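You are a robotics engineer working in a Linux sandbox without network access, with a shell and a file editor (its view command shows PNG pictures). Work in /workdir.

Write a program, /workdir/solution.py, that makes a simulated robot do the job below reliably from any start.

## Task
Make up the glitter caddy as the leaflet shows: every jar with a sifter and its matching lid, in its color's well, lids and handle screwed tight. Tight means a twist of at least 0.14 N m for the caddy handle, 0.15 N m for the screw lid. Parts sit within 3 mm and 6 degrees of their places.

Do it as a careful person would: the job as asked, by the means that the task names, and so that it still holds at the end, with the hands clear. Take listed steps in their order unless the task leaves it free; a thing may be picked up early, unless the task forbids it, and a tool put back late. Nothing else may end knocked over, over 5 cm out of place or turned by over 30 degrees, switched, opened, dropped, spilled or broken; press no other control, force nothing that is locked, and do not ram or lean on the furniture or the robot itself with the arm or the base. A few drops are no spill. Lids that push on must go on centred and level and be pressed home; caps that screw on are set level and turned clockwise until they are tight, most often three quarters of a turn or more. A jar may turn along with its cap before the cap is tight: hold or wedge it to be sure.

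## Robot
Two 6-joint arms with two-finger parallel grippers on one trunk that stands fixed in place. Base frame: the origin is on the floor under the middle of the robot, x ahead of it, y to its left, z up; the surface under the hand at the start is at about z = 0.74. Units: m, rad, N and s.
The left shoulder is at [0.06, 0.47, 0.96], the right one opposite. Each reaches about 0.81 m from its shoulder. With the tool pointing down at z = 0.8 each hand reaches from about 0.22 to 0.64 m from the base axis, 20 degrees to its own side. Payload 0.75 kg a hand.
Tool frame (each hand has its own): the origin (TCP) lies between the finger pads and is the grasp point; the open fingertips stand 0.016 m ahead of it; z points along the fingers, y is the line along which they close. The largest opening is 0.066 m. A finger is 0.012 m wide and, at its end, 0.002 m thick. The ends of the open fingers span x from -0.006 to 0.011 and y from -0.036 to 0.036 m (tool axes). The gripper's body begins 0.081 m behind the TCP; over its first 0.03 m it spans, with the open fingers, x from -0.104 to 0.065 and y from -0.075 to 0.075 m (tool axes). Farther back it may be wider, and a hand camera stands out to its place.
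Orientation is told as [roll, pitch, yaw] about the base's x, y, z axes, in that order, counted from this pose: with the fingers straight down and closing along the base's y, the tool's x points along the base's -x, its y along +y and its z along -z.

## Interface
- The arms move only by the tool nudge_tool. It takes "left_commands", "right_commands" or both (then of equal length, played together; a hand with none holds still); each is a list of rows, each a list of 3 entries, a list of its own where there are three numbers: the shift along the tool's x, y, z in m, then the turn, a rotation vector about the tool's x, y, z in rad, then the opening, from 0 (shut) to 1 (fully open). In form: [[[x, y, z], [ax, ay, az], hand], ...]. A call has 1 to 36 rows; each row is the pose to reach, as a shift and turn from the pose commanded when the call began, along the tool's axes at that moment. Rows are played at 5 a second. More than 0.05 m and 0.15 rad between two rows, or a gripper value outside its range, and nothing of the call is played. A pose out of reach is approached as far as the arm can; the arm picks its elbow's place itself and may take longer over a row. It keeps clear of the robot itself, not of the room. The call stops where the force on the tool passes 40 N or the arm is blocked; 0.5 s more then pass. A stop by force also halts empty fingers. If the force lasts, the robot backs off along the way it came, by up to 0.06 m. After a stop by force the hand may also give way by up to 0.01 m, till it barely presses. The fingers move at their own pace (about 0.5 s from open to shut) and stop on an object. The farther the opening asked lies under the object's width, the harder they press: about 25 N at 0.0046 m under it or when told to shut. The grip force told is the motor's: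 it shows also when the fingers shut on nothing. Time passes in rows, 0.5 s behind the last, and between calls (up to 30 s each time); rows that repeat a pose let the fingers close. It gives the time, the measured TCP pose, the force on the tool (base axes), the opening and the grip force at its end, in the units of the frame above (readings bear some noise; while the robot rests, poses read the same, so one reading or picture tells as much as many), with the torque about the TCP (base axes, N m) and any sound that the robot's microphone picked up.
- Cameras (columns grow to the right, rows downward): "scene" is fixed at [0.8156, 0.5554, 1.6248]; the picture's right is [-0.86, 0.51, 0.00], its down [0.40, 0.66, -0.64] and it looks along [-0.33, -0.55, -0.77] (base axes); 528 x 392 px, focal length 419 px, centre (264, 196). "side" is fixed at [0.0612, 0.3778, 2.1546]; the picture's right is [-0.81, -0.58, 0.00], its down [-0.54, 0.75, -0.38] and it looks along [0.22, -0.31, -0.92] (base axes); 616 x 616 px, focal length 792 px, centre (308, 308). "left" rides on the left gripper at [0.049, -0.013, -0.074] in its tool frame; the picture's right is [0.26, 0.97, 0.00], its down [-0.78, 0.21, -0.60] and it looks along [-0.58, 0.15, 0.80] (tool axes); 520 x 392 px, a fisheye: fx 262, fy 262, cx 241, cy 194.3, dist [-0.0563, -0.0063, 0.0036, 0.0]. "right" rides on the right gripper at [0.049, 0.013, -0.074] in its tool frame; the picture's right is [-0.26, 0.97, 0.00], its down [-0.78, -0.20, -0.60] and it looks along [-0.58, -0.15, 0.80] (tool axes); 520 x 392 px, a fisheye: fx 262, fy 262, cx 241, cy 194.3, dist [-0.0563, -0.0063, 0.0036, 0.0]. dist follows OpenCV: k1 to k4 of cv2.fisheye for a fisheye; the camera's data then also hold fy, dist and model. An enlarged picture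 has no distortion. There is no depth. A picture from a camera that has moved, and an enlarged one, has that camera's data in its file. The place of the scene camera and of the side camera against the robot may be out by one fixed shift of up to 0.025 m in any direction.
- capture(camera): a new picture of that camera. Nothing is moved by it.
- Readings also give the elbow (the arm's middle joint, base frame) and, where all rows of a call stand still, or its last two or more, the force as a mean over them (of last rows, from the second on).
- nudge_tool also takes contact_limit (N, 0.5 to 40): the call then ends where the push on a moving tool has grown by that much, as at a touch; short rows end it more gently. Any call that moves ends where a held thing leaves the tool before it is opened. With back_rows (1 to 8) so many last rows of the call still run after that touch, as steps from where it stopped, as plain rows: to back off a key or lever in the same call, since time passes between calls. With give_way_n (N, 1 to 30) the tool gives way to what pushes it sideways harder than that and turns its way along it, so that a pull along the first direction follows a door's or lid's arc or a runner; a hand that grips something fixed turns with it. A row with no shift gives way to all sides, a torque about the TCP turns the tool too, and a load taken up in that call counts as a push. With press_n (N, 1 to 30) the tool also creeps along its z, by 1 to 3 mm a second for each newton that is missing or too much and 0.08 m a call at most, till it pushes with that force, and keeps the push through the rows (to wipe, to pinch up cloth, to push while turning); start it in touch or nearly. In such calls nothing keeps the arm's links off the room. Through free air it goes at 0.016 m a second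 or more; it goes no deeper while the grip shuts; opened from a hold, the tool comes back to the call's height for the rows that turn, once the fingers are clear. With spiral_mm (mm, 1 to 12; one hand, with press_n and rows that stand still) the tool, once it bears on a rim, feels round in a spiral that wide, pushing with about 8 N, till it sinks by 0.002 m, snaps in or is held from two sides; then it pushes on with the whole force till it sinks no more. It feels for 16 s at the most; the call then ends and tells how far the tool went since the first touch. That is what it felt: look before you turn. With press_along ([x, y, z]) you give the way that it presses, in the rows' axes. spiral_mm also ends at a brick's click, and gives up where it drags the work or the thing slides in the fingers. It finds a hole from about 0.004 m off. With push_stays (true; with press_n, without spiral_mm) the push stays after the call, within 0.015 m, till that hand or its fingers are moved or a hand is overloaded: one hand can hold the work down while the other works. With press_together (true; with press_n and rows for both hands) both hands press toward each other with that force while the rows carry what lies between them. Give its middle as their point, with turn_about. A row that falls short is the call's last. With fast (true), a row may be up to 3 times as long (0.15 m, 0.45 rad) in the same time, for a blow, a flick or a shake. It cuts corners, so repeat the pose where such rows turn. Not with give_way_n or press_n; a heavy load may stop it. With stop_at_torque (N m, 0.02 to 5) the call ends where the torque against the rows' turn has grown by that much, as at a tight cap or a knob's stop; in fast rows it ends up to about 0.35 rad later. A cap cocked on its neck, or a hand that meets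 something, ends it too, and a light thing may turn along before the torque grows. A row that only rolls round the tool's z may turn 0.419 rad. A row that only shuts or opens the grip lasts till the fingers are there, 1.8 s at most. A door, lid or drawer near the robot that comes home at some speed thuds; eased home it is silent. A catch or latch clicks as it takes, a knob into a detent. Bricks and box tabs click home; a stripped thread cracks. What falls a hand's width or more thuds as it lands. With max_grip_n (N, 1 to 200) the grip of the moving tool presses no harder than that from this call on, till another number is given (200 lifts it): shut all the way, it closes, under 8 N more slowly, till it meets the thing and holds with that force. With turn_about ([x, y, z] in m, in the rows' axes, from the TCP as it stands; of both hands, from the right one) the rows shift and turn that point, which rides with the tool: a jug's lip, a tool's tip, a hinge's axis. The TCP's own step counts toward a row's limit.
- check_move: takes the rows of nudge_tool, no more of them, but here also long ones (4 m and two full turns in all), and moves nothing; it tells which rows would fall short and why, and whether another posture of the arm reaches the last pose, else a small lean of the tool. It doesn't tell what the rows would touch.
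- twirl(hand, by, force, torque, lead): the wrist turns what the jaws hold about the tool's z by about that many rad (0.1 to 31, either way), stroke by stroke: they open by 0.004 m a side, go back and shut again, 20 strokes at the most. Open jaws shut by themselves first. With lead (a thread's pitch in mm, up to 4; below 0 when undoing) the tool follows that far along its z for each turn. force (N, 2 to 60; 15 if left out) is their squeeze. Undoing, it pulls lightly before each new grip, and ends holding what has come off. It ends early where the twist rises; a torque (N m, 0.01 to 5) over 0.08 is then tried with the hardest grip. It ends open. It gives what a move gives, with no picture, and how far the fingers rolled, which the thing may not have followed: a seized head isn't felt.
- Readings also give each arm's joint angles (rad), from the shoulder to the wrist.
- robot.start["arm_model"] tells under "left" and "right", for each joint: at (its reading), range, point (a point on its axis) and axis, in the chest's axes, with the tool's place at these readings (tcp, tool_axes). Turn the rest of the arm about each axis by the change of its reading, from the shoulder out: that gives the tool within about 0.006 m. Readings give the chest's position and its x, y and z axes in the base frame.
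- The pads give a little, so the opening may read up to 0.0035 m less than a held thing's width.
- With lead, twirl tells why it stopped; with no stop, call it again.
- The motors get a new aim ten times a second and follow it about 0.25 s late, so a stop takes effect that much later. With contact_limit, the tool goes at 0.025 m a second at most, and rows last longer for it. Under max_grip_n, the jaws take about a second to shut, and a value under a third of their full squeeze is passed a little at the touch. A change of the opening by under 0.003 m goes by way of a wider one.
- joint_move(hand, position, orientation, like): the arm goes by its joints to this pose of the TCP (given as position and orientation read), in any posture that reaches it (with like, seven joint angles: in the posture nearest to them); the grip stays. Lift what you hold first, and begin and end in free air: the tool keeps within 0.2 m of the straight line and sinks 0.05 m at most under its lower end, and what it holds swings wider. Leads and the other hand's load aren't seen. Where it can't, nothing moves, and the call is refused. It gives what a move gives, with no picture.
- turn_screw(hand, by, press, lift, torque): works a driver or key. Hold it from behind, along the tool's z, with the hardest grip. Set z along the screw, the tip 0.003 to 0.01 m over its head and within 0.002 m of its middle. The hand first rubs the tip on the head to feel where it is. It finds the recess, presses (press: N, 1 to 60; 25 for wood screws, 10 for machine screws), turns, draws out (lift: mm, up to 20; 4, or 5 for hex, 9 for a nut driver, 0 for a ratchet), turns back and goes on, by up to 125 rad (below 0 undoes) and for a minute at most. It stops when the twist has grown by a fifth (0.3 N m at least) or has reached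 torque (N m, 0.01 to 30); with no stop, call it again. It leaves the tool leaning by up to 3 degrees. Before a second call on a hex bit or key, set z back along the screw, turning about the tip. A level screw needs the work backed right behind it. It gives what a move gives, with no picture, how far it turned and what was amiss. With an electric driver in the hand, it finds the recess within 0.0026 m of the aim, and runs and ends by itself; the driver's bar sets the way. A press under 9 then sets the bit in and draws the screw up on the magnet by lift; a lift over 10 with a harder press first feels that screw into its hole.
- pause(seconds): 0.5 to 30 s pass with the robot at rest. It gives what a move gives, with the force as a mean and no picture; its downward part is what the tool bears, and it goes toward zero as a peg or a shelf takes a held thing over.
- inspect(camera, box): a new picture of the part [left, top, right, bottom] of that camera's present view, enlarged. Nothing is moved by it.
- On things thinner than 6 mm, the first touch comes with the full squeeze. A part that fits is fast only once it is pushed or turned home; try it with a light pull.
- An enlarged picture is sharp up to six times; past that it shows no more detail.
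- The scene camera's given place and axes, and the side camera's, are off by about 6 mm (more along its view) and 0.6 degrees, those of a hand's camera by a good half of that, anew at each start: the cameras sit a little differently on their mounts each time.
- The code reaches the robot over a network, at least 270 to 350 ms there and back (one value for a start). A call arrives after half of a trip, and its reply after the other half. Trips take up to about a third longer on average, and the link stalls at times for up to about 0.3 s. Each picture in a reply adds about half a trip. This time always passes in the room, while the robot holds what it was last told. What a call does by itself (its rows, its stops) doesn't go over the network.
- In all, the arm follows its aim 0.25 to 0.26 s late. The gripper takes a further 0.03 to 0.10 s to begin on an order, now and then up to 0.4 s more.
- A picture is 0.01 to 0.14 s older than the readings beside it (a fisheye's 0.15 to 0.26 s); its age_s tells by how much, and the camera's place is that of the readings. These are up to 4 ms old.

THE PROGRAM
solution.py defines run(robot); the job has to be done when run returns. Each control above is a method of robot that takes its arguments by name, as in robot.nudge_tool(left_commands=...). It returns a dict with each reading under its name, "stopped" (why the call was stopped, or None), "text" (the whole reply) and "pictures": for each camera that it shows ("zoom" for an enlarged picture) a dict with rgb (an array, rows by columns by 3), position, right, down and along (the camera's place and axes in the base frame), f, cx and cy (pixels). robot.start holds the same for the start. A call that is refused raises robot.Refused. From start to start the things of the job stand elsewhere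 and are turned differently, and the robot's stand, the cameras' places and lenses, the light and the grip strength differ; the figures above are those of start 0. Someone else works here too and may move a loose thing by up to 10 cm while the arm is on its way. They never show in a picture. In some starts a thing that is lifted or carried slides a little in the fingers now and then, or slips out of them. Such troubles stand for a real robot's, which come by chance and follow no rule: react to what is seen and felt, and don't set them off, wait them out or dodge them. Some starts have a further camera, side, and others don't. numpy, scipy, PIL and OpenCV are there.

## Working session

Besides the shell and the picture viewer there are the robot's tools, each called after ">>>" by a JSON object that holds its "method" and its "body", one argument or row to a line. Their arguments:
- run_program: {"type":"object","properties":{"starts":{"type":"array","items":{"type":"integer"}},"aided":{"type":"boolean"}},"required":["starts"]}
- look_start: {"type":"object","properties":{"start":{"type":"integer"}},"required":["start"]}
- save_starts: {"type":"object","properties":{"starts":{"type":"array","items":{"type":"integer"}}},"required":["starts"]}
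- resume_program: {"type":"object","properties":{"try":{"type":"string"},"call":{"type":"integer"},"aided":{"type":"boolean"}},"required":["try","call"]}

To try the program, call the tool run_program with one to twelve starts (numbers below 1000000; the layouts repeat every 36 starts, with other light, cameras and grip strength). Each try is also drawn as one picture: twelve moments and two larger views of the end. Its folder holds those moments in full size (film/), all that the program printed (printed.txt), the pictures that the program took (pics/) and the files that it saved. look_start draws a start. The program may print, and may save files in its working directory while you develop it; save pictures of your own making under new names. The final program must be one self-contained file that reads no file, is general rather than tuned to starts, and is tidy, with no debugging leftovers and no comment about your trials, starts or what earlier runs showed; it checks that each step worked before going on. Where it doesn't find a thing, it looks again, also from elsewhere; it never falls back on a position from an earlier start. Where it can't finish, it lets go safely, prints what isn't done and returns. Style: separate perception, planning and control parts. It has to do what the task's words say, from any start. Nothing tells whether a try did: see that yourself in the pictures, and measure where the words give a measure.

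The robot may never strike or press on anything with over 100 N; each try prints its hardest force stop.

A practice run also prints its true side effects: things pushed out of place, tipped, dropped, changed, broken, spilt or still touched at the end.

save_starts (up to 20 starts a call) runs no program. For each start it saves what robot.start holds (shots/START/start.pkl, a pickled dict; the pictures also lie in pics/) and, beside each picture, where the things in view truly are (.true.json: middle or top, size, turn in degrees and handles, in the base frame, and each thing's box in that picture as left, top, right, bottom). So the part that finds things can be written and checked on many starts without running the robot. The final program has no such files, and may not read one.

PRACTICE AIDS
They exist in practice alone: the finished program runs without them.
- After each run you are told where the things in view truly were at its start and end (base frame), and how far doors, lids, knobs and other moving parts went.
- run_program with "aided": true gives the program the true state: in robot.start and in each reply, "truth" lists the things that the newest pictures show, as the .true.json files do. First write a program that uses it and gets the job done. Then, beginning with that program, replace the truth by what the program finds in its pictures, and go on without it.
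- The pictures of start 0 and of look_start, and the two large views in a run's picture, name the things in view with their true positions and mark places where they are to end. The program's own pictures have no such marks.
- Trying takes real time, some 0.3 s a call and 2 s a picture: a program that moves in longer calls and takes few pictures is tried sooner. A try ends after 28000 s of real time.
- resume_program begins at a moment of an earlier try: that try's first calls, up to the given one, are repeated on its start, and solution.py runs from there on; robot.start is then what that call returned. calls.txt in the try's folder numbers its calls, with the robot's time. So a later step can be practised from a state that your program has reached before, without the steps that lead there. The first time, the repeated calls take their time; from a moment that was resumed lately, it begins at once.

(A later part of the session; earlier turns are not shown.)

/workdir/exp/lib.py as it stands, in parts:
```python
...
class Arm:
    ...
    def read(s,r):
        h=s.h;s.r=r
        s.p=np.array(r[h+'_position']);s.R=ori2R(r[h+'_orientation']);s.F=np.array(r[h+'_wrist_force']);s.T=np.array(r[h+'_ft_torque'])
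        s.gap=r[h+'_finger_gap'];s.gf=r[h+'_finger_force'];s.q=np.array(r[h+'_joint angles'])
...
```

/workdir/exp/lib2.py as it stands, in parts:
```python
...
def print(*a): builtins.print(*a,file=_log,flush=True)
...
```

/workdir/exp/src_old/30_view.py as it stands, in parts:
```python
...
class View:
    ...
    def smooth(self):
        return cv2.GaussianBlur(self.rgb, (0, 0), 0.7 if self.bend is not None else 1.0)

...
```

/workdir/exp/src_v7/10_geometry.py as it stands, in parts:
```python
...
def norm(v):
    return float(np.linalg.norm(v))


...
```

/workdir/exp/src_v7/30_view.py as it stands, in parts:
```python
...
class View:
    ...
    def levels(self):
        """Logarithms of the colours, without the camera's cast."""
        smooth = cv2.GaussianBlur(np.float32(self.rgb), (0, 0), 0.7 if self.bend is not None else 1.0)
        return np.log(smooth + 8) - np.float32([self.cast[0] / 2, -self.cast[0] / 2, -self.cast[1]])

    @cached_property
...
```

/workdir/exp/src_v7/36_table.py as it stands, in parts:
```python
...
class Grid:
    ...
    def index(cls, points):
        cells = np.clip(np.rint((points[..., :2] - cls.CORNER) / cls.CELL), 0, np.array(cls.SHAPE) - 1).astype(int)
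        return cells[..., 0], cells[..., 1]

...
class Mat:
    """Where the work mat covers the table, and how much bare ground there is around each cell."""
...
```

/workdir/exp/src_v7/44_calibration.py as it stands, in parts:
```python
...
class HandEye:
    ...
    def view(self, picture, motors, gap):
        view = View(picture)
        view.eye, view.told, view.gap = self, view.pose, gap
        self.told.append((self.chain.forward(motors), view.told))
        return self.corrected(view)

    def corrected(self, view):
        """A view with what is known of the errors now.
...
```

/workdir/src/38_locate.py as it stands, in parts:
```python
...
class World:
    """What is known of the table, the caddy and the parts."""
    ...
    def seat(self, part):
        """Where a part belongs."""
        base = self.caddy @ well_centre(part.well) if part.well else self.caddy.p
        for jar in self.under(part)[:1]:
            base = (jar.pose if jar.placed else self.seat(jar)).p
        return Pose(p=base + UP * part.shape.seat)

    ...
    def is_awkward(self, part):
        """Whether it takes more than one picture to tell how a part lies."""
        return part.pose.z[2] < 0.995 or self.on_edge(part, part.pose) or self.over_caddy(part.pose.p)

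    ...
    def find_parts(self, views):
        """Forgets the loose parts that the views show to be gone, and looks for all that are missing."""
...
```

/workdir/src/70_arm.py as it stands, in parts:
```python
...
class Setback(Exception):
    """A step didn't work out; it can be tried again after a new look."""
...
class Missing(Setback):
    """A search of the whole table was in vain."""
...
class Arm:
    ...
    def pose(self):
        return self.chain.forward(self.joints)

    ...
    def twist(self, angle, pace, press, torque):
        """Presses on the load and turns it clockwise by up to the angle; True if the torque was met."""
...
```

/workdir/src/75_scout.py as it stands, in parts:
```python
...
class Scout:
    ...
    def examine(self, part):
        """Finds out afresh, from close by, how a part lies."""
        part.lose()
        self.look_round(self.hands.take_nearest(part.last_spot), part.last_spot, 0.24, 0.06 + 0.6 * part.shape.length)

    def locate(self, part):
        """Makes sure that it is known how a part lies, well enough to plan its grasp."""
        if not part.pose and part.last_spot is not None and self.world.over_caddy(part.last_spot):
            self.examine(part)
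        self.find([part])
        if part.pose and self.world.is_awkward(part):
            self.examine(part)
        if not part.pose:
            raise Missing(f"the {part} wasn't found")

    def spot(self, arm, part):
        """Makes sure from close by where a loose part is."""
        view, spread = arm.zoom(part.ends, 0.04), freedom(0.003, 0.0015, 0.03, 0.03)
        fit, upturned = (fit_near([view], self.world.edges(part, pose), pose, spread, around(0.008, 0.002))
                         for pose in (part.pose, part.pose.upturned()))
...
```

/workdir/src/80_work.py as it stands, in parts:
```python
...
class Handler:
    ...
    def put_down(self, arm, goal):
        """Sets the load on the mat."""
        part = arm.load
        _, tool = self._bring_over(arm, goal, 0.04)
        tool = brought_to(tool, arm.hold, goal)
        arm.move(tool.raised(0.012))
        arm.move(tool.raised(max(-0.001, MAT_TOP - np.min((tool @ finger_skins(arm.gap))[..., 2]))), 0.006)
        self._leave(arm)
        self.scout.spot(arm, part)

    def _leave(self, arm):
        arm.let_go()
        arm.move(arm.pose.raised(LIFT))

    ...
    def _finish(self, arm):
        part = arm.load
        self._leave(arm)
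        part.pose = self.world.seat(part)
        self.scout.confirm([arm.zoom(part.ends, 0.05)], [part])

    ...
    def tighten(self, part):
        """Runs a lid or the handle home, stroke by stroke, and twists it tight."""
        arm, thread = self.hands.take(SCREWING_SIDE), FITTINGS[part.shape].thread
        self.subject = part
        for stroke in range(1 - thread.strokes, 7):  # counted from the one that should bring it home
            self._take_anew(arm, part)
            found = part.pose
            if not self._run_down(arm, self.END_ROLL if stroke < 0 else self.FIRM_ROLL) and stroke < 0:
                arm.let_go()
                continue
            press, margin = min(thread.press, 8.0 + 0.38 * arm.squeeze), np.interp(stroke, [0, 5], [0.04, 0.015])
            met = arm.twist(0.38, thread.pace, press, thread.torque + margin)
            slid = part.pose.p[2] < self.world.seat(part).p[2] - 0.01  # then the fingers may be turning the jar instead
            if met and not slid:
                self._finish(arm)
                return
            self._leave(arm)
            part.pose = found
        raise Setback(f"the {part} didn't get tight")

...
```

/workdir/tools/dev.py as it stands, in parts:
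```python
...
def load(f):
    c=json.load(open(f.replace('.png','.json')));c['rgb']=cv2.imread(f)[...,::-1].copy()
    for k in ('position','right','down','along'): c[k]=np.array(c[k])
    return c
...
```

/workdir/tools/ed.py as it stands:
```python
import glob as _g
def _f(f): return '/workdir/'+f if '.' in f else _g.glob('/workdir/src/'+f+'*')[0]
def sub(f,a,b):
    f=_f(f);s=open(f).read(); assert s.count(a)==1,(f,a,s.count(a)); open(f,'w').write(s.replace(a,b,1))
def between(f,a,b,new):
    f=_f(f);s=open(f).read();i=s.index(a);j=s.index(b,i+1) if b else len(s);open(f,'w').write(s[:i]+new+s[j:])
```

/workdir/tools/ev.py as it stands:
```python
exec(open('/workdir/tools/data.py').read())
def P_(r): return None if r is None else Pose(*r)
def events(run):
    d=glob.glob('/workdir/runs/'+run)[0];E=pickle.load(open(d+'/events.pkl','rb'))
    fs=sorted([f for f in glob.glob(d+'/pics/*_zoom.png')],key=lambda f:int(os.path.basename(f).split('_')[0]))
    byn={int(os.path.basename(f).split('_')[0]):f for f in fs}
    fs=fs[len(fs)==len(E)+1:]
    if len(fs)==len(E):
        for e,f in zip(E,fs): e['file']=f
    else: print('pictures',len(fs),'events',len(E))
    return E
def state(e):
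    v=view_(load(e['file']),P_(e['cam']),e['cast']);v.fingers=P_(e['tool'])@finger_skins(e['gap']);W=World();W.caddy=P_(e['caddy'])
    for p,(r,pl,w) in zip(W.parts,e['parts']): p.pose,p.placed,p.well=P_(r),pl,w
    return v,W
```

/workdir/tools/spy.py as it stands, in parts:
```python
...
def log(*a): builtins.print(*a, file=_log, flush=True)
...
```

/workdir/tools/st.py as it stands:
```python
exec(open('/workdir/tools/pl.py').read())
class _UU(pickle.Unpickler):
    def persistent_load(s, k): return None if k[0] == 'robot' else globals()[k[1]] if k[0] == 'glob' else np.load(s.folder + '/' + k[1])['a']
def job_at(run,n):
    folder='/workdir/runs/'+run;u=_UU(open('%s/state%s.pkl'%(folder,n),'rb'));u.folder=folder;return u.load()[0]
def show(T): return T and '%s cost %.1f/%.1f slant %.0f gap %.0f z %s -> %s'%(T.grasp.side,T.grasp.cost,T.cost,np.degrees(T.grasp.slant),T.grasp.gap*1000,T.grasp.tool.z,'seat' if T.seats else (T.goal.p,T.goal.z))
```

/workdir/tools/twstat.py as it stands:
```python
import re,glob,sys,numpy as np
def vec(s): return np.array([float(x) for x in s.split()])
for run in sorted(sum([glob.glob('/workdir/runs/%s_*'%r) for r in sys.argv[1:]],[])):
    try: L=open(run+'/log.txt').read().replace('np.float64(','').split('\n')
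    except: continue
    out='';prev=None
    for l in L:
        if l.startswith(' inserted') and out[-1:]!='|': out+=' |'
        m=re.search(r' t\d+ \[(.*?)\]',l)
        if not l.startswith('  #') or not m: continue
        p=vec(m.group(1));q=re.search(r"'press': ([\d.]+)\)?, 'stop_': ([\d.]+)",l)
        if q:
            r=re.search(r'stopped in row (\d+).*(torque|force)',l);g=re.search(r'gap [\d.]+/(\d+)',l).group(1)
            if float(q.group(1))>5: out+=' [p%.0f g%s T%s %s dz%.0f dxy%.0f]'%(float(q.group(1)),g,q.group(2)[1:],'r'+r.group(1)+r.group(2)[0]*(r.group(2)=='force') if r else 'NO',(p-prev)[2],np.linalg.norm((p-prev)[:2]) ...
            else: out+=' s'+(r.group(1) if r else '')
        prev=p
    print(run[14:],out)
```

```bash
cd /workdir && cat src/32_fit.py
```

```text
# ======================================================================
# Perception: fitting the outline of a known shape to pictures
# ======================================================================

SPACING = 0.0015  # between the points of an edge
BLEED = 0.0003  # light and shade make a silhouette look this much larger or smaller


@dataclass
class Edge:
    """A run of points on a model's edge, each with the way out across it; paint is what ends there, if anything."""
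    points: np.ndarray
    across: np.ndarray
    paint: str = None

    def clear_of(self, eye, shape, pose):
        """The part of this edge that a shape at this pose doesn't hide."""
        local = pose.inverse()
        keep = ~hidden_and_backed(shape, local @ eye, local @ self.points, 0.0005)[0]
        return Edge(self.points[keep], self.across[keep], self.paint)


def hidden_and_backed(shape, eye, points, margin):
    """Whether the shape lies before each point, and whether it lies behind it."""
    heights = np.r_[shape.paint[:, 1], np.arange(shape.paint[0, 1], shape.paint[-1, 1], 0.004)]
    sight = points - eye
    shares = (heights - eye[2]) / np.where(np.abs(sight[:, 2:]) < 1e-6, 1e-6, sight[:, 2:])
    radii = np.hypot(eye[0] + shares * sight[:, :1], eye[1] + shares * sight[:, 1:2])
    through = radii < np.interp(heights, *shape.paint.T[::-1]) + margin
    return np.any(through & (shares < 1), axis=1), np.any(through & (shares >= 1), axis=1)


def ways_across(points, tangents, outward, eye):
    """Square to an edge and to the line of sight; the shorter, the more the edge is foreshortened."""
    across = np.cross(tangents, unit(points - eye))
    return across * np.where(np.sum(across * outward, axis=1, keepdims=True) < 0, -1, 1)


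def ring_edges(eye):
    """The outer edges of the caddy's five painted rings."""
    radial = circle(64)
    rings = {colour: well_centre(colour) + RING_RADIUS * radial + RING_HEIGHT * UP for colour in COLOURS}
    return [Edge(ring, unit(ways_across(ring, np.cross(UP, radial), radial, eye)), colour) for colour, ring in rings.items()]


def shape_edges(shape, paint, eye):
    """The silhouette, creases and marks of a shape as seen from a point in its own frame."""
    faces = np.r_[[[0.0, -1.0]], unit(np.diff(shape.paint, axis=0))[:, ::-1] * [1, -1], [[0.0, 1.0]]]
    runs = []  # rows of point, tangent, outward direction and whether the surface turns away there

    def ring(radius, height):
        radial = circle(max(32, int(2 * math.pi * radius / SPACING)))
        return radial, radius * radial + height * UP, radial[:, [1, 0, 2]] * [-1, 1, 0]

    for k, (radius, height) in enumerate(shape.paint):
        radial, points, tangents = ring(radius, height)
        normals = faces[k:k + 2, :1, None] * radial + faces[k:k + 2, 1:, None] * UP
        facing = (np.sum(normals * (eye - points), axis=2) > 0).sum(axis=0)
        keep = (facing == 1) | ((facing == 2) & (faces[k] @ faces[k + 1] < 0.6))
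        runs.append(np.c_[points, tangents, normals.sum(axis=0), facing == 1][keep])
    for low, high, (out, up) in zip(shape.paint, shape.paint[1:], faces[1:]):
        cosine = (low[0] - up / out * (eye[2] - low[1])) / max(norm(eye[:2]), 1e-6)
        section = np.linspace(low, high, int(norm(high - low) / SPACING) + 2)[1:-1]
        for side in (-1, 1) if abs(cosine) < 1 else ():
            plane = np.array([heading(bearing(eye) + side * math.acos(cosine)), UP])
            runs.append(np.c_[section @ plane, np.tile(np.r_[unit(high - low) @ plane, [out, up] @ plane, 1], (len(section), 1))])
    for radius, height in shape.marks:
        radial, points, tangents = ring(radius, height)
        runs.append(np.c_[points, tangents, radial, np.zeros(len(points))])

    table = np.concatenate(runs)
    points, across = table[:, :3], ways_across(*np.hsplit(table[:, :9], 3), eye)
    hidden, backed = hidden_and_backed(shape, eye, points, -0.0002)
    seen, rim = ~hidden, (table[:, 9] > 0) & ~backed
    rank = np.where(rim, -1, np.repeat(np.arange(len(runs)), [len(run) for run in runs]))
    pairs = cKDTree(unit(points - eye) * norm(eye)).query_pairs(0.6 * SPACING, output_type="ndarray")
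    first, second = np.r_[pairs, pairs[:, ::-1]].T
    seen[second[seen[first] & (rank[first] < rank[second])]] = False  # edges that coincide count once
    seen &= np.diff(np.floor(np.cumsum(np.linalg.norm(across, axis=1))), prepend=0) > 0
    return [Edge(points[chosen], unit(across[chosen]), name) for chosen, name in ((seen & rim, paint), (seen & ~rim, None))]


def edges_in(views, edges_from, pose):
    return [(view, edge) for view in views for edge in edges_from(pose.inverse() @ view.pose.p) if len(edge.points) > 3]


def contrast(change):
    """The size of a change of levels, in which colour counts for more than brightness."""
    return np.sqrt(np.square(change @ np.float32(np.eye(3) - 0.7 / 3)) @ np.ones(3, np.float32))


def borne_out(drop):
    """What an edge is worth, by how much of its paint ends at it."""
    return 0.4 + 0.6 * np.clip(drop / 0.07, 0, 1)


def likeness(view, edge, turns, shifts, gap):
    """For many poses at once: how much more than by chance the picture changes across an edge."""
    sides = np.concatenate([edge.points - gap * edge.across, edge.points + gap * edge.across])
    pixels = view.project(sides @ turns.transpose(0, 2, 1) + shifts[:, None])
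    inner, outer = np.split(view.sample(view.levels, pixels), 2, axis=1)
    change = contrast(cv2.blur(inner - outer, (7, 1)))
    response = change / (change + 0.08)
    if edge.paint:
        response *= borne_out(cv2.blur(paint_strength(edge.paint, inner) - paint_strength(edge.paint, outer), (3, 1)))
    seen = view.shows_clearly(pixels[:, len(edge.points):])
    return np.sum((response - 0.3) * seen, axis=1) * (1.0 if edge.paint else 0.6)


def search(views, edges_from, start, steps, gap, count):
    """The likeliest few of the poses that the steps (shifts and turns in base axes) lead to, with their scores."""
    turns, shifts = Rotation.from_rotvec(steps[:, 3:]).as_matrix() @ start.R, start.p + steps[:, :3]
    scores, found = np.zeros(len(steps)), []
    for view, edge in edges_in(views, edges_from, start):
        for chunk in np.array_split(np.arange(len(steps)), 1 + len(steps) // 200) if edge.paint or gap < SPACING else ():
            scores[chunk] += likeness(view, edge, turns[chunk], shifts[chunk], gap)
    while len(found) < count and np.isfinite(scores.max()):
        best = scores.argmax()
        found.append((scores[best], Pose(turns[best], shifts[best])))
        scores[np.linalg.norm((steps - steps[best]) * [1, 1, 1, 0.02, 0.02, 0.02], axis=1) < 3.5 * gap] = -np.inf
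    return found


def lattice(*axes):
    """All sums of multiples of steps, from (step, least multiple, greatest multiple)."""
    multiples = itertools.product(*(range(least, greatest + 1) for _, least, greatest in axes))
    return np.array(list(multiples)) @ np.array([step for step, _, _ in axes])


def around(across, height=0.0, stride=0.002, yaw=0.0):
    """Steps that cover shifts, and turns about the vertical, of up to these sizes."""
    strides = stride * np.array([1, 1, 1, 1, 1, 20])
    counts = np.rint(np.array([across, across, height, 0, 0, yaw]) / strides).astype(int)
    return lattice(*((step, -count, count) for step, count in zip(np.diag(strides), counts)))


class Evidence:
    """For each point of an edge: how much a picture looks like it at each distance across it."""

    STEPS, SPARE = 20, 12

    def __init__(self, view, edge, pose, reach):
        points, across = pose @ edge.points, edge.across @ pose.R.T
        pixels, stride = view.project(points), reach / self.STEPS
        offsets = np.arange(-self.STEPS - self.SPARE, self.STEPS + self.SPARE + 1)[:, None]
        levels = view.sample(view.levels, pixels[:, None] + offsets * (view.project(points + stride * across) - pixels)[:, None])

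        blur = max(0.8, 1 / (stride * view.scale(pose.p)))
        change = 2.5 * blur * contrast(np.gradient(cv2.GaussianBlur(levels, (0, 0), sigmaX=blur, sigmaY=1.5), axis=1))
        response = change / (ndimage.maximum_filter1d(change, 1 + 2 * int(3 * blur), axis=1) + 0.04)
        if edge.paint:
            width = int(np.clip(0.002 / stride, 2, self.SPARE))
            drop = ndimage.correlate1d(paint_strength(edge.paint, levels), np.r_[np.ones(width), 0, -np.ones(width)] / width, axis=1)
            response *= borne_out(drop)
        else:
            response = np.maximum(response - response.mean(axis=1, keepdims=True), 0)
        self.response = response[:, self.SPARE:-self.SPARE]
        self.levers = np.c_[across, np.cross(points - pose.p, across), np.full(len(points), bool(edge.paint))]
        self.painted = np.full(len(points), bool(edge.paint))
        self.seen = view.shows(pixels, 3) & view.shows_clearly(view.project(points + 0.002 * across))


@dataclass
class Fit:
    pose: Pose
    support: float  # how well its visible edges lie on those of the pictures, 0 to about 1
    visible: float  # how many whole silhouettes the pictures show of it
    length: float = 0.0  # of these silhouettes

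    @property
    def worth(self):
        return (self.support - 0.2) * math.sqrt(self.length)


def fit_edges(views, edges_from, start, spread, reaches):
    """Moves a pose till its model's edges lie on those of the pictures.

    The rows of spread are the shifts and turns (base axes) by which the pose may be off."""
    spread = block_diag(spread, BLEED)
    pose, moved = start, np.zeros(len(spread))
    offsets = np.linspace(-1, 1, 2 * Evidence.STEPS + 1, dtype=np.float32)
    for reach in reaches:
        found = [Evidence(view, edge, pose, reach) for view, edge in edges_in(views, edges_from, pose)]
        if sum(np.sum(item.seen & item.painted) for item in found) < 15:
            return Fit(pose, 0.0, 0.0)
        levers, response, painted, seen = (np.concatenate([getattr(item, key) for item in found])
                                           for key in ("levers", "response", "painted", "seen"))
        visible = len(views) * seen[painted].mean()
        gains, response, painted = levers[seen] @ spread.T / reach, response[seen], painted[seen]
        step = np.zeros(len(spread))
        for width in (0.45, 0.45, 0.3, 0.3, 0.2, 0.2, 0.15, 0.15):
            misses = offsets - np.float32(gains @ step)[:, None]
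            near = response * np.exp(-0.5 * np.minimum((misses / np.float32(width)) ** 2, 50))
            pulls = near * response**2
            weighted = gains.T * near.max(axis=1) ** 2 * 30 / (painted.sum() * width**2)
            step = step + np.linalg.solve(weighted @ gains + np.eye(len(step)),
                                          weighted @ (np.sum(pulls * misses, axis=1) / (pulls.sum(axis=1) + 1e-6)) - moved - step)
        moved = moved + step
        pose = Pose(rotation(moved @ spread[:, 3:6]) @ start.R, start.p + moved @ spread[:, :3])
    return Fit(pose, float(np.sum(near.max(axis=1) - 0.17 * ~painted) / painted.sum()), visible, SPACING * painted.sum())


def freedom(across, height, tilt=0.0, yaw=0.0):
    sizes = np.array([across, across, height, tilt, tilt, yaw])
    return np.diag(sizes)[sizes > 0]
```

```bash
cd /workdir && cat > /tmp/e.py <<'EOF'
exec(open('/workdir/tools/ed.py').read())
sub('30_','''        """Logarithms of the colours, without the camera's cast."""
''','''        """Logarithms of the colours, without the camera's cast; that fades out in the highlights."""
''')
sub('30_','''        return np.log(smooth + 8) - np.float32([self.cast[0] / 2, -self.cast[0] / 2, -self.cast[1]])
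''','''        share = np.clip((250 - smooth.min(axis=2, keepdims=True)) / 40, 0, 1)
        return np.log(smooth + 8) - share * np.float32([self.cast[0] / 2, -self.cast[0] / 2, -self.cast[1]])
''')
sub('75_','''        if part.pose and self.world.is_awkward(part):
            self.examine(part)
        if not part.pose:
            raise Missing(f"the {part} wasn't found")
''','''        if not part.pose:
            raise Missing(f"the {part} wasn't found")
        if self.world.is_awkward(part):
            self.examine(part)
        if not part.pose:
            raise Setback(f"the {part} isn't where it seemed to be")
''')
sub('80_','''        self.subject = part
        for stroke in range(1 - thread.strokes, 7):''','''        self.subject, harder = part, 0.0
        for stroke in range(1 - thread.strokes, 7):''')
between('80_','''            press, margin = min(thread.press''','''            self._leave(arm)
            part.pose = found''','''            press, margin = min(thread.press, 8.0 + 0.4 * arm.squeeze) + harder, np.interp(stroke, [0, 5], [0.04, 0.015])
            met = arm.twist(0.38, thread.pace, press, thread.torque + margin)
            slide = self.world.seat(part).p[2] - part.pose.p[2]
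            if met and slide < 0.01:  # any further down, the fingers may be turning the jar instead
                self._finish(arm)
                return
            harder = min(harder + (2.0 if slide < 0.005 else -1.0), 4.0)
''')
EOF
python /tmp/e.py && ./build.sh && cat > exp/white2.py <<'EOF'
exec(open('/workdir/tools/ev.py').read())
np.set_printoptions(precision=3,suppress=True)
for run in sys.argv[1:]:
    E=events(run);es=[e for e in E if e['who'][-2]=='sweep'][:10]
    views=[state(e)[0] for e in es]
    W=World();W.caddy=P_(next(e['caddy'] for e in E if e['caddy'] is not None))
    # later sweep poses are calibrated; first ones need the eye
    exec(open('/workdir/tools/st.py').read().split('\n',1)[1])
    n=sorted(int(re.findall(r'state(\d+)',f)[0]) for f in glob.glob('/workdir/runs/%s/state*.pkl'%run))[1]
    J=job_at(run,n)
    for v,e in zip(views,es):
        eye=J.hands.arms[e['side']].eye;v.motors=e['motors'];v.gap=e['gap'];v.eye=eye
    views=[v.eye.corrected(v) for v in views]
    W.mat=Mat(views);W.find_parts(views)
    print(run,'missing now',[(p.paint,p.shape.name) for p in W.parts if not p.pose],'then',[(p.paint,p.shape.name) for p in J.world.parts if not p.pose],'new',[(p.paint,p.shape.name,p.pose.p) for p in W.loose if min(norm(p.pose.p-q.pose.p) for q in J.world.loose)>.004],flush=True)
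EOF
sed -i '1a import re' exp/white2.py; grep -n "def corrected" -A12 src/44_calibration.py; time python exp/white2.py 057_start772 057_start766 047_start392 048_start733 057_start767 057_start770 057_start771 050_start762 050_start764
```

```text
35:    def corrected(self, view):
36-        """A view with what is known of the errors now.
37-
38-        The arm creeps after a reading, so its posture is taken from the place that is told for the camera."""
39-        terms = np.concatenate([np.c_[tool.R, np.eye(3)] for tool, _ in self.told] + [0.3 * np.eye(6)[3:]])
40-        reaches = np.concatenate([camera.p - tool.p for tool, camera in self.told] + [np.zeros(3)])
41-        place, misreading = np.split(np.linalg.lstsq(terms, reaches, rcond=None)[0], 2)
42-        self.told_mount = Pose(Rotation.from_matrix([tool.R.T @ camera.R for tool, camera in self.told]).mean().as_matrix(), place)
43-        view = view.recast(self.cast)
44-        view.motors = self.chain.inverse(view.told.shifted(-misreading) @ self.told_mount.inverse())
45-        view.pose = self.camera(view, self.errors)
46-        view.fingers = self.chain.forward(view.motors + self.offsets) @ finger_skins(view.gap)
47-        return viewTraceback (most recent call last):
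  File "/workdir/exp/white2.py", line 14, in <module>
    views=[v.eye.corrected(v) for v in views]
           ~~~~~~~~~~~~~~~^^^
  File "/workdir/src/44_calibration.py", line 44, in corrected
    view.motors = self.chain.inverse(view.told.shifted(-misreading) @ self.told_mount.inverse())
                                     ^^^^^^^^^
AttributeError: 'View' object has no attribute 'told'

real	0m0.421s
user	0m0.591s
sys	0m0.028s
```

```bash
cd /workdir && sed -n 1,34p src/44_calibration.py; python - <<'EOF'
s=open('/workdir/exp/white2.py').read()
i=s.index('    for v,e in zip');j=s.index('    W.mat=')
s=s[:i]+"    views=[J.hands.arms[e['side']].eye.view(load(e['file']),e['motors'],e['gap']) for e in es]\n"+s[j:]
open('/workdir/exp/white2.py','w').write(s)
EOF
time (python exp/white2.py 057_start772 057_start766 047_start392 048_start733 057_start767 > /tmp/a.txt 2>&1 & python exp/white2.py 057_start770 057_start771 050_start762 050_start764 057_start768; wait; cat /tmp/a.txt)
```

```text
# ======================================================================
# Perception: where the hands and their cameras truly are
# ======================================================================

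SIGHTING_NOISE = np.r_[[0.0004] * 3, [0.003] * 3]


class HandEye:
    """An arm's joint offsets and the seat of its camera on the gripper."""

    SPREAD = np.r_[[0.01] * 3, [0.06] * 3, 0.003, 0.003, 0.006, [0.005] * 3]

    def __init__(self, chain):
        self.chain = chain
        self.errors = np.zeros(12)
        self.cast = np.zeros(2)
        self.told = []  # the poses of tool and camera that the robot gave for each picture
        self.told_mount = None

    @property
    def offsets(self):
        return self.errors[:6]

    @property
    def mount(self):
        """The camera's pose in the tool's frame."""
        return self.told_mount.stepped(self.errors[6:])

    def view(self, picture, motors, gap):
        view = View(picture)
        view.eye, view.told, view.gap = self, view.pose, gap
        self.told.append((self.chain.forward(motors), view.told))
        return self.corrected(view)

057_start770 missing now [] then [] new []
057_start771 missing now [] then [] new []
050_start762 missing now [] then [] new []
050_start764 missing now [] then [] new []
057_start768 missing now [] then [] new []
057_start772 missing now [] then [('white', 'sifter'), ('white', 'sifter'), ('white', 'sifter'), ('white', 'sifter')] new [('white', 'sifter', array([ 0.325, -0.246,  0.751])), ('white', 'sifter', array([0.449, 0.152, 0.756])), ('white', 'sifter', array([ 0.456, -0.299,  0.756])), ('white', 'sifter', array([0.617, 0.241, 0.756]))]
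057_start766 missing now [] then [('white', 'sifter'), ('white', 'sifter')] new [('white', 'sifter', array([ 0.441, -0.196,  0.756])), ('white', 'sifter', array([ 0.289, -0.045,  0.757]))]
047_start392 missing now [('white', 'sifter')] then [('white', 'sifter')] new []
048_start733 missing now [] then [('white', 'sifter')] new [('white', 'sifter', array([0.631, 0.155, 0.757]))]
057_start767 missing now [] then [] new [('white', 'sifter', array([ 0.34 , -0.122,  0.756]))]
real	0m59.190s
user	1m39.092s
sys	0m0.357s
```

>>> {"method": "run_program", "body": {
  "starts": [773,775,777,778,781,782]
}}

```text
start 773: the program ran to its end; ended at 1430 s after 717 calls; force stops 0; side effects: none; picture: runs/058_start773/film.png
truly, at the start (base frame, m): caddy base middle [0.536, -0.05, 0.765], turned -90.0 degrees; sifter middle [0.464, 0.335, 0.756], turned -19.0 degrees; sealed glitter jar middle [0.627, 0.275, 0.776], turned 68.0 degrees; sifter middle [0.455, 0.203, 0.756], turned 9.0 degrees; sealed glitter jar middle [0.615, 0.344, 0.776], turned -162.0 degrees; sifter middle [0.357, -0.202, 0.756], turned 39.0 degrees; sealed glitter jar middle [0.316, 0.284, 0.772], turned 119.0 degrees; sifter middle [0.329, 0.109, 0.753], turned -168.0 degrees; sealed glitter jar middle [0.459, 0.464, 0.768], turned -133.0 degrees; sifter middle [0.428, -0.334, 0.756], turned -49.0 degrees; sealed glitter jar middle [0.519, 0.185, 0.776], turned -46.0 degrees; caddy handle middle [0.528, -0.515, 0.796], turned 69.0 degrees; screw lid middle [0.383, -0.094, 0.759], turned 157.0 degrees; screw lid middle [0.359, -0.38, 0.759], turned -177.0 degrees; screw lid middle [0.478, -0.2, 0.759], turned 50.0 degrees; screw lid middle [0.601, -0.245, 0.759], turned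 -157.0 degrees
truly, at the end (base frame, m): caddy base middle [0.426, -0.115, 0.765], turned -94.0 degrees; sifter middle [0.373, -0.075, 0.812], turned 72.0 degrees; sealed glitter jar middle [0.483, -0.118, 0.782], turned 140.0 degrees; sifter middle [0.369, -0.146, 0.812], turned -172.0 degrees; sealed glitter jar middle [0.444, -0.055, 0.782], turned -75.0 degrees; sifter middle [0.435, -0.173, 0.812], turned 153.0 degrees; sealed glitter jar middle [0.373, -0.074, 0.782], turned -14.0 degrees; sifter middle [0.444, -0.056, 0.812], turned 67.0 degrees; sealed glitter jar middle [0.368, -0.146, 0.782], turned -119.0 degrees; sifter middle [0.483, -0.119, 0.812], turned 101.0 degrees; sealed glitter jar middle [0.436, -0.173, 0.782], turned 40.0 degrees; caddy handle middle [0.42, -0.114, 0.826], turned -88.0 degrees; screw lid middle [0.483, -0.118, 0.811], turned 132.0 degrees; screw lid middle [0.444, -0.055, 0.811], turned 37.0 degrees; screw lid middle [0.373, -0.074, 0.811], turned 43.0 degrees; screw lid middle [0.368, -0.146, 0.811], turned -105.0 degrees
done 16/16, calls 717, pictures 143, cpu 50 s, setbacks 0

start 775: the program ran to its end; ended at 1412 s after 710 calls; force stops 0; side effects: none; picture: runs/058_start775/film.png
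truly, at the start (base frame, m): caddy base middle [0.525, -0.138, 0.765], turned -8.0 degrees; sifter middle [0.604, 0.143, 0.756], turned 83.0 degrees; sealed glitter jar middle [0.366, 0.324, 0.776], turned -91.0 degrees; sifter middle [0.302, 0.12, 0.748], turned 63.0 degrees; sealed glitter jar middle [0.365, 0.208, 0.776], turned 127.0 degrees; sifter middle [0.375, 0.006, 0.756], turned 156.0 degrees; sealed glitter jar middle [0.526, 0.318, 0.776], turned 71.0 degrees; sifter middle [0.519, 0.018, 0.756], turned -7.0 degrees; sealed glitter jar middle [0.462, 0.108, 0.776], turned -143.0 degrees; sifter middle [0.314, -0.274, 0.748], turned -121.0 degrees; sealed glitter jar middle [0.587, 0.23, 0.776], turned -55.0 degrees; caddy handle middle [0.462, -0.505, 0.804], turned 115.0 degrees; screw lid middle [0.389, -0.483, 0.759], turned -126.0 degrees; screw lid middle [0.557, -0.504, 0.759], turned -8.0 degrees; screw lid middle [0.359, -0.067, 0.759], turned -166.0 degrees; screw lid middle [0.634, -0.344, 0.759], turned -125.0 degrees
truly, at the end (base frame, m): caddy base middle [0.425, -0.109, 0.765], turned -13.0 degrees; sifter middle [0.377, -0.155, 0.812], turned 42.0 degrees; sealed glitter jar middle [0.436, -0.054, 0.782], turned -12.0 degrees; sifter middle [0.371, -0.082, 0.812], turned 45.0 degrees; sealed glitter jar middle [0.371, -0.082, 0.782], turned 93.0 degrees; sifter middle [0.437, -0.055, 0.812], turned -95.0 degrees; sealed glitter jar middle [0.378, -0.155, 0.782], turned -90.0 degrees; sifter middle [0.486, -0.109, 0.812], turned -172.0 degrees; sealed glitter jar middle [0.448, -0.171, 0.782], turned 134.0 degrees; sifter middle [0.449, -0.172, 0.812], turned 9.0 degrees; sealed glitter jar middle [0.486, -0.108, 0.782], turned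 47.0 degrees; caddy handle middle [0.423, -0.115, 0.826], turned -45.0 degrees; screw lid middle [0.436, -0.054, 0.811], turned 97.0 degrees; screw lid middle [0.371, -0.082, 0.811], turned 86.0 degrees; screw lid middle [0.378, -0.155, 0.811], turned 11.0 degrees; screw lid middle [0.448, -0.171, 0.811], turned -80.0 degrees
done 16/16, calls 710, pictures 131, cpu 50 s, setbacks 0

start 777: the program ran to its end; ended at 1626 s after 848 calls; force stops 0; side effects: none; picture: runs/058_start777/film.png
truly, at the start (base frame, m): caddy base middle [0.53, -0.026, 0.765], turned 176.0 degrees; sifter middle [0.581, 0.134, 0.756], turned 65.0 degrees; sealed glitter jar middle [0.472, 0.43, 0.768], turned 78.0 degrees; sifter middle [0.316, 0.124, 0.748], turned -145.0 degrees; sealed glitter jar middle [0.451, 0.303, 0.776], turned -26.0 degrees; sifter middle [0.362, -0.371, 0.756], turned -166.0 degrees; sealed glitter jar middle [0.571, 0.394, 0.773], turned -11.0 degrees; sifter middle [0.453, -0.365, 0.756], turned -179.0 degrees; sealed glitter jar middle [0.628, 0.25, 0.776], turned -106.0 degrees; sifter middle [0.592, -0.227, 0.756], turned -53.0 degrees; sealed glitter jar middle [0.504, 0.186, 0.776], turned -113.0 degrees; caddy handle middle [0.405, -0.49, 0.796], turned 172.0 degrees; screw lid middle [0.319, -0.196, 0.756], turned 170.0 degrees; screw lid middle [0.533, -0.458, 0.759], turned 142.0 degrees; screw lid middle [0.477, -0.252, 0.759], turned 14.0 degrees; screw lid middle [0.317, -0.09, 0.755], turned 50.0 degrees
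truly, at the end (base frame, m): caddy base middle [0.422, -0.119, 0.765], turned 179.0 degrees; sifter middle [0.46, -0.063, 0.812], turned -74.0 degrees; sealed glitter jar middle [0.422, -0.174, 0.782], turned 169.0 degrees; sifter middle [0.387, -0.062, 0.812], turned 172.0 degrees; sealed glitter jar middle [0.481, -0.132, 0.782], turned 65.0 degrees; sifter middle [0.48, -0.132, 0.812], turned -21.0 degrees; sealed glitter jar middle [0.46, -0.063, 0.782], turned 122.0 degrees; sifter middle [0.422, -0.174, 0.812], turned 5.0 degrees; sealed glitter jar middle [0.387, -0.062, 0.782], turned -150.0 degrees; sifter middle [0.363, -0.129, 0.812], turned -52.0 degrees; sealed glitter jar middle [0.364, -0.13, 0.782], turned -121.0 degrees; caddy handle middle [0.422, -0.113, 0.826], turned 19.0 degrees; screw lid middle [0.422, -0.174, 0.811], turned 127.0 degrees; screw lid middle [0.481, -0.132, 0.811], turned -8.0 degrees; screw lid middle [0.46, -0.063, 0.811], turned 140.0 degrees; screw lid middle [0.387, -0.062, 0.811], turned 177.0 degrees
done 16/16, calls 848, pictures 181, cpu 58 s, setbacks 4

start 778: the program ran to its end; ended at 1429 s after 728 calls; force stops 0; side effects: none; picture: runs/058_start778/film.png
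truly, at the start (base frame, m): caddy base middle [0.545, -0.018, 0.765], turned 172.0 degrees; sifter middle [0.59, 0.355, 0.756], turned 28.0 degrees; sealed glitter jar middle [0.315, 0.231, 0.772], turned -51.0 degrees; sifter middle [0.387, 0.313, 0.756], turned 61.0 degrees; sealed glitter jar middle [0.483, 0.333, 0.776], turned 105.0 degrees; sifter middle [0.379, -0.111, 0.756], turned -56.0 degrees; sealed glitter jar middle [0.429, 0.439, 0.768], turned -2.0 degrees; sifter middle [0.319, 0.021, 0.749], turned 65.0 degrees; sealed glitter jar middle [0.635, 0.267, 0.776], turned -122.0 degrees; sifter middle [0.407, -0.384, 0.756], turned 120.0 degrees; sealed glitter jar middle [0.504, 0.171, 0.776], turned -177.0 degrees; caddy handle middle [0.545, -0.26, 0.804], turned 45.0 degrees; screw lid middle [0.471, -0.456, 0.759], turned 43.0 degrees; screw lid middle [0.487, -0.376, 0.759], turned -149.0 degrees; screw lid middle [0.577, -0.366, 0.759], turned 34.0 degrees; screw lid middle [0.324, -0.395, 0.756], turned 164.0 degrees
truly, at the end (base frame, m): caddy base middle [0.421, -0.113, 0.765], turned 170.0 degrees; sifter middle [0.467, -0.064, 0.812], turned -63.0 degrees; sealed glitter jar middle [0.411, -0.166, 0.782], turned 79.0 degrees; sifter middle [0.394, -0.049, 0.812], turned -122.0 degrees; sealed glitter jar middle [0.477, -0.135, 0.782], turned -21.0 degrees; sifter middle [0.411, -0.166, 0.812], turned 74.0 degrees; sealed glitter jar middle [0.467, -0.063, 0.782], turned 159.0 degrees; sifter middle [0.36, -0.114, 0.812], turned -174.0 degrees; sealed glitter jar middle [0.395, -0.049, 0.782], turned -166.0 degrees; sifter middle [0.477, -0.135, 0.812], turned 66.0 degrees; sealed glitter jar middle [0.36, -0.114, 0.782], turned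 -74.0 degrees; caddy handle middle [0.422, -0.107, 0.826], turned -140.0 degrees; screw lid middle [0.411, -0.166, 0.811], turned -87.0 degrees; screw lid middle [0.477, -0.135, 0.811], turned -166.0 degrees; screw lid middle [0.467, -0.063, 0.811], turned 36.0 degrees; screw lid middle [0.395, -0.049, 0.811], turned 70.0 degrees
done 16/16, calls 728, pictures 146, cpu 62 s, setbacks 1

start 781: the program ran to its end; ended at 1358 s after 686 calls; force stops 0; side effects: none; picture: runs/058_start781/film.png
truly, at the start (base frame, m): caddy base middle [0.536, 0.0, 0.765], turned -90.0 degrees; sifter middle [0.621, 0.345, 0.756], turned -93.0 degrees; sealed glitter jar middle [0.635, 0.266, 0.776], turned -108.0 degrees; sifter middle [0.628, -0.129, 0.756], turned 86.0 degrees; sealed glitter jar middle [0.372, 0.055, 0.776], turned 71.0 degrees; sifter middle [0.312, -0.3, 0.748], turned -88.0 degrees; sealed glitter jar middle [0.521, 0.217, 0.776], turned 28.0 degrees; sifter middle [0.355, 0.249, 0.756], turned 67.0 degrees; sealed glitter jar middle [0.475, 0.409, 0.776], turned -51.0 degrees; sifter middle [0.511, -0.149, 0.756], turned 179.0 degrees; sealed glitter jar middle [0.596, 0.144, 0.776], turned 129.0 degrees; caddy handle middle [0.64, -0.425, 0.804], turned -40.0 degrees; screw lid middle [0.483, -0.293, 0.759], turned -29.0 degrees; screw lid middle [0.338, -0.169, 0.759], turned 19.0 degrees; screw lid middle [0.609, -0.22, 0.759], turned 169.0 degrees; screw lid middle [0.464, -0.417, 0.759], turned 112.0 degrees
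truly, at the end (base frame, m): caddy base middle [0.423, -0.108, 0.765], turned -93.0 degrees; sifter middle [0.439, -0.048, 0.812], turned -43.0 degrees; sealed glitter jar middle [0.479, -0.11, 0.782], turned -8.0 degrees; sifter middle [0.479, -0.111, 0.812], turned -129.0 degrees; sealed glitter jar middle [0.439, -0.049, 0.782], turned -166.0 degrees; sifter middle [0.364, -0.14, 0.812], turned 82.0 degrees; sealed glitter jar middle [0.369, -0.067, 0.782], turned 152.0 degrees; sifter middle [0.369, -0.068, 0.812], turned -23.0 degrees; sealed glitter jar middle [0.365, -0.14, 0.782], turned -73.0 degrees; sifter middle [0.434, -0.166, 0.812], turned -45.0 degrees; sealed glitter jar middle [0.434, -0.166, 0.782], turned -124.0 degrees; caddy handle middle [0.417, -0.108, 0.826], turned 176.0 degrees; screw lid middle [0.479, -0.11, 0.811], turned 171.0 degrees; screw lid middle [0.439, -0.049, 0.811], turned 8.0 degrees; screw lid middle [0.369, -0.067, 0.811], turned 164.0 degrees; screw lid middle [0.365, -0.14, 0.811], turned -28.0 degrees
done 16/16, calls 686, pictures 143, cpu 62 s, setbacks 0

start 782: the program ran to its end; ended at 1494 s after 767 calls; force stops 0; side effects: none; picture: runs/058_start782/film.png
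truly, at the start (base frame, m): caddy base middle [0.536, -0.05, 0.765], turned -90.0 degrees; sifter middle [0.379, 0.319, 0.756], turned 24.0 degrees; sealed glitter jar middle [0.483, 0.362, 0.776], turned 136.0 degrees; sifter middle [0.524, 0.208, 0.756], turned 31.0 degrees; sealed glitter jar middle [0.47, 0.138, 0.776], turned 123.0 degrees; sifter middle [0.36, -0.007, 0.756], turned -46.0 degrees; sealed glitter jar middle [0.578, 0.362, 0.776], turned 17.0 degrees; sifter middle [0.539, 0.11, 0.756], turned -108.0 degrees; sealed glitter jar middle [0.32, 0.25, 0.773], turned -62.0 degrees; sifter middle [0.587, -0.464, 0.756], turned -46.0 degrees; sealed glitter jar middle [0.427, 0.25, 0.776], turned -15.0 degrees; caddy handle middle [0.633, -0.339, 0.804], turned 92.0 degrees; screw lid middle [0.605, -0.275, 0.759], turned -89.0 degrees; screw lid middle [0.327, -0.323, 0.757], turned -14.0 degrees; screw lid middle [0.48, -0.226, 0.759], turned 55.0 degrees; screw lid middle [0.357, -0.256, 0.759], turned 98.0 degrees
truly, at the end (base frame, m): caddy base middle [0.435, -0.121, 0.765], turned -91.0 degrees; sifter middle [0.382, -0.082, 0.812], turned 120.0 degrees; sealed glitter jar middle [0.49, -0.122, 0.782], turned 84.0 degrees; sifter middle [0.45, -0.061, 0.812], turned -19.0 degrees; sealed glitter jar middle [0.449, -0.062, 0.782], turned 106.0 degrees; sifter middle [0.379, -0.155, 0.812], turned -172.0 degrees; sealed glitter jar middle [0.381, -0.082, 0.782], turned -33.0 degrees; sifter middle [0.49, -0.121, 0.812], turned -131.0 degrees; sealed glitter jar middle [0.379, -0.154, 0.782], turned -52.0 degrees; sifter middle [0.448, -0.179, 0.812], turned -5.0 degrees; sealed glitter jar middle [0.447, -0.179, 0.782], turned -51.0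 degrees; caddy handle middle [0.429, -0.121, 0.826], turned 46.0 degrees; screw lid middle [0.49, -0.122, 0.811], turned 33.0 degrees; screw lid middle [0.449, -0.062, 0.811], turned 7.0 degrees; screw lid middle [0.381, -0.082, 0.811], turned -105.0 degrees; screw lid middle [0.379, -0.154, 0.811], turned 3.0 degrees
done 16/16, calls 767, pictures 145, cpu 49 s, setbacks 1
```

```bash
cd /workdir; python tools/twstat.py 058 | sed 's/\[p/[/g; s/ dxy[0-9]*//g'; grep -H SETBACK runs/058_*/log.txt | cut -c6-150; grep -c "STOCK.*None" runs/058_*/log.txt;  python tools/lidstat.py lid 058 | cut -c1-200
```

```text
058_start773  | s s s [21 g32 T.19 r11 dz-0] | s s s [21 g33 T.19 r6 dz1] | s s s [21 g33 T.19 r10 dz-0] | s s s [21 g33 T.19 r11 dz0] | s s s [21 g31 T.19 NO dz-2] s [23 g34 T.18 NO dz-1] s [25 g33 T.18 r6 dz-1] | s s s s33 [8 g33 T.18 r11 dz-0]
058_start775  | s s s [18 g23 T.19 r13 dz0] | s s s10 [18 g24 T.19 r7 dz-1] | s s s [18 g24 T.19 NO dz-0] s [19 g24 T.18 r6 dz-0] | s s s [18 g24 T.19 NO dz-1] s [19 g25 T.18 NO dz-0] s [22 g22 T.18 NO dz-15] s [21 g21 T.18 NO dz-10] s [20 g23 T.17 r6 dz0] | s s s [18 g22 T.19 NO dz-4] s [20 g24 T.18 r7 dz-1] | s s s s33 [8 g24 T.18 r11 dz-0]
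058_start777  | s s s5 [20 g31 T.19 r7 dz-1] | s s s [20 g29 T.19 r13 dz-1] | s s s [20 g31 T.19 NO dz-2] s [22 g31 T.18 r5 dz0] | s s s [20 g32 T.19 r6 dz-1] | s s s [20 g31 T.19 NO dz-1] s [22 g31 T.18 r7 dz-1] | s s s s32 [8 g31 T.18 r10 dz-0]
058_start778  | s s s5 [18 g26 T.19 r10 dz-3] | s s35 [18 g26 T.19 r6 dz-0] | s s s [18 g26 T.19 r14 dz-8] s [17 g23 T.18 r12 dz-5] | s s s [18 g26 T.19 r9 dz-1] | s s s [18 g26 T.19 r10 dz0] | s s s s34 [8 g26 T.18 r6 dz-0]
058_start781  | s s s [21 g33 T.19 r10 dz-0] | s s s [21 g33 T.19 r11 dz-0] | s s s [21 g32 T.19 r9 dz-0] | s s s [21 g33 T.19 r9 dz0] | s s s [21 g32 T.19 r12 dz-1] | s s s s34 [8 g33 T.18 r6 dz-0]
058_start782  | s s s [18 g22 T.19 NO dz-6] s [17 g26 T.18 r10 dz0] | s s s [19 g22 T.19 NO dz-9] s [17 g26 T.18 r10 dz0] | s s s [18 g24 T.19 NO dz-5] s [17 g26 T.18 r13 dz0] | s s s [19 g23 T.19 NO dz-10] s [17 g26 T.18 r6 dz0] | s s s [18 g25 T.19 NO dz-3] s [20 g24 T.18 NO dz-4] s [22 g26 T.18 r14 dz-2] | s s s s33 [8 g26 T.18 r22 dz-0]
058_start777/log.txt:SETBACK #206 the jar for the purple well slipped out of the fingers sup 0.25 vis 1.00
058_start777/log.txt:SETBACK #319 the sifter for the gold well sits badly in the fingers sup 0.75 vis 0.67
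058_start777/log.txt:SETBACK #349 the sifter for the gold well sits badly in the fingers sup 0.76 vis 0.66
058_start777/log.txt:SETBACK #507 the lid for the green well sits badly in the fingers sup 0.85 vis 0.75
058_start778/log.txt:SETBACK #281 the sifter for the gold well isn't where it was sup 0.71 vis 1.00
058_start782/log.txt:SETBACK #320 the sifter for the gold well isn't where it was sup 0.48 vis 0.27
runs/058_start773/log.txt:0
runs/058_start775/log.txt:0
runs/058_start777/log.txt:0
runs/058_start778/log.txt:0
runs/058_start781/log.txt:0
runs/058_start782/log.txt:0
30 [-0.1 -0.2 15.2  0.3 -0.2  4.3] [0.8 0.7 1.5 0.7 0.4 0.7] [3.1 3.3 3.4 3.6 3.6 3.6 3.7 3.8 3.9 4.  4.1 4.1 4.2 4.2 4.2 4.3 4.3 4.3 4.4 4.6 4.6 4.6 4.7 4.7 4.8 4.9 4.9 5.  5.6 6.2]
```

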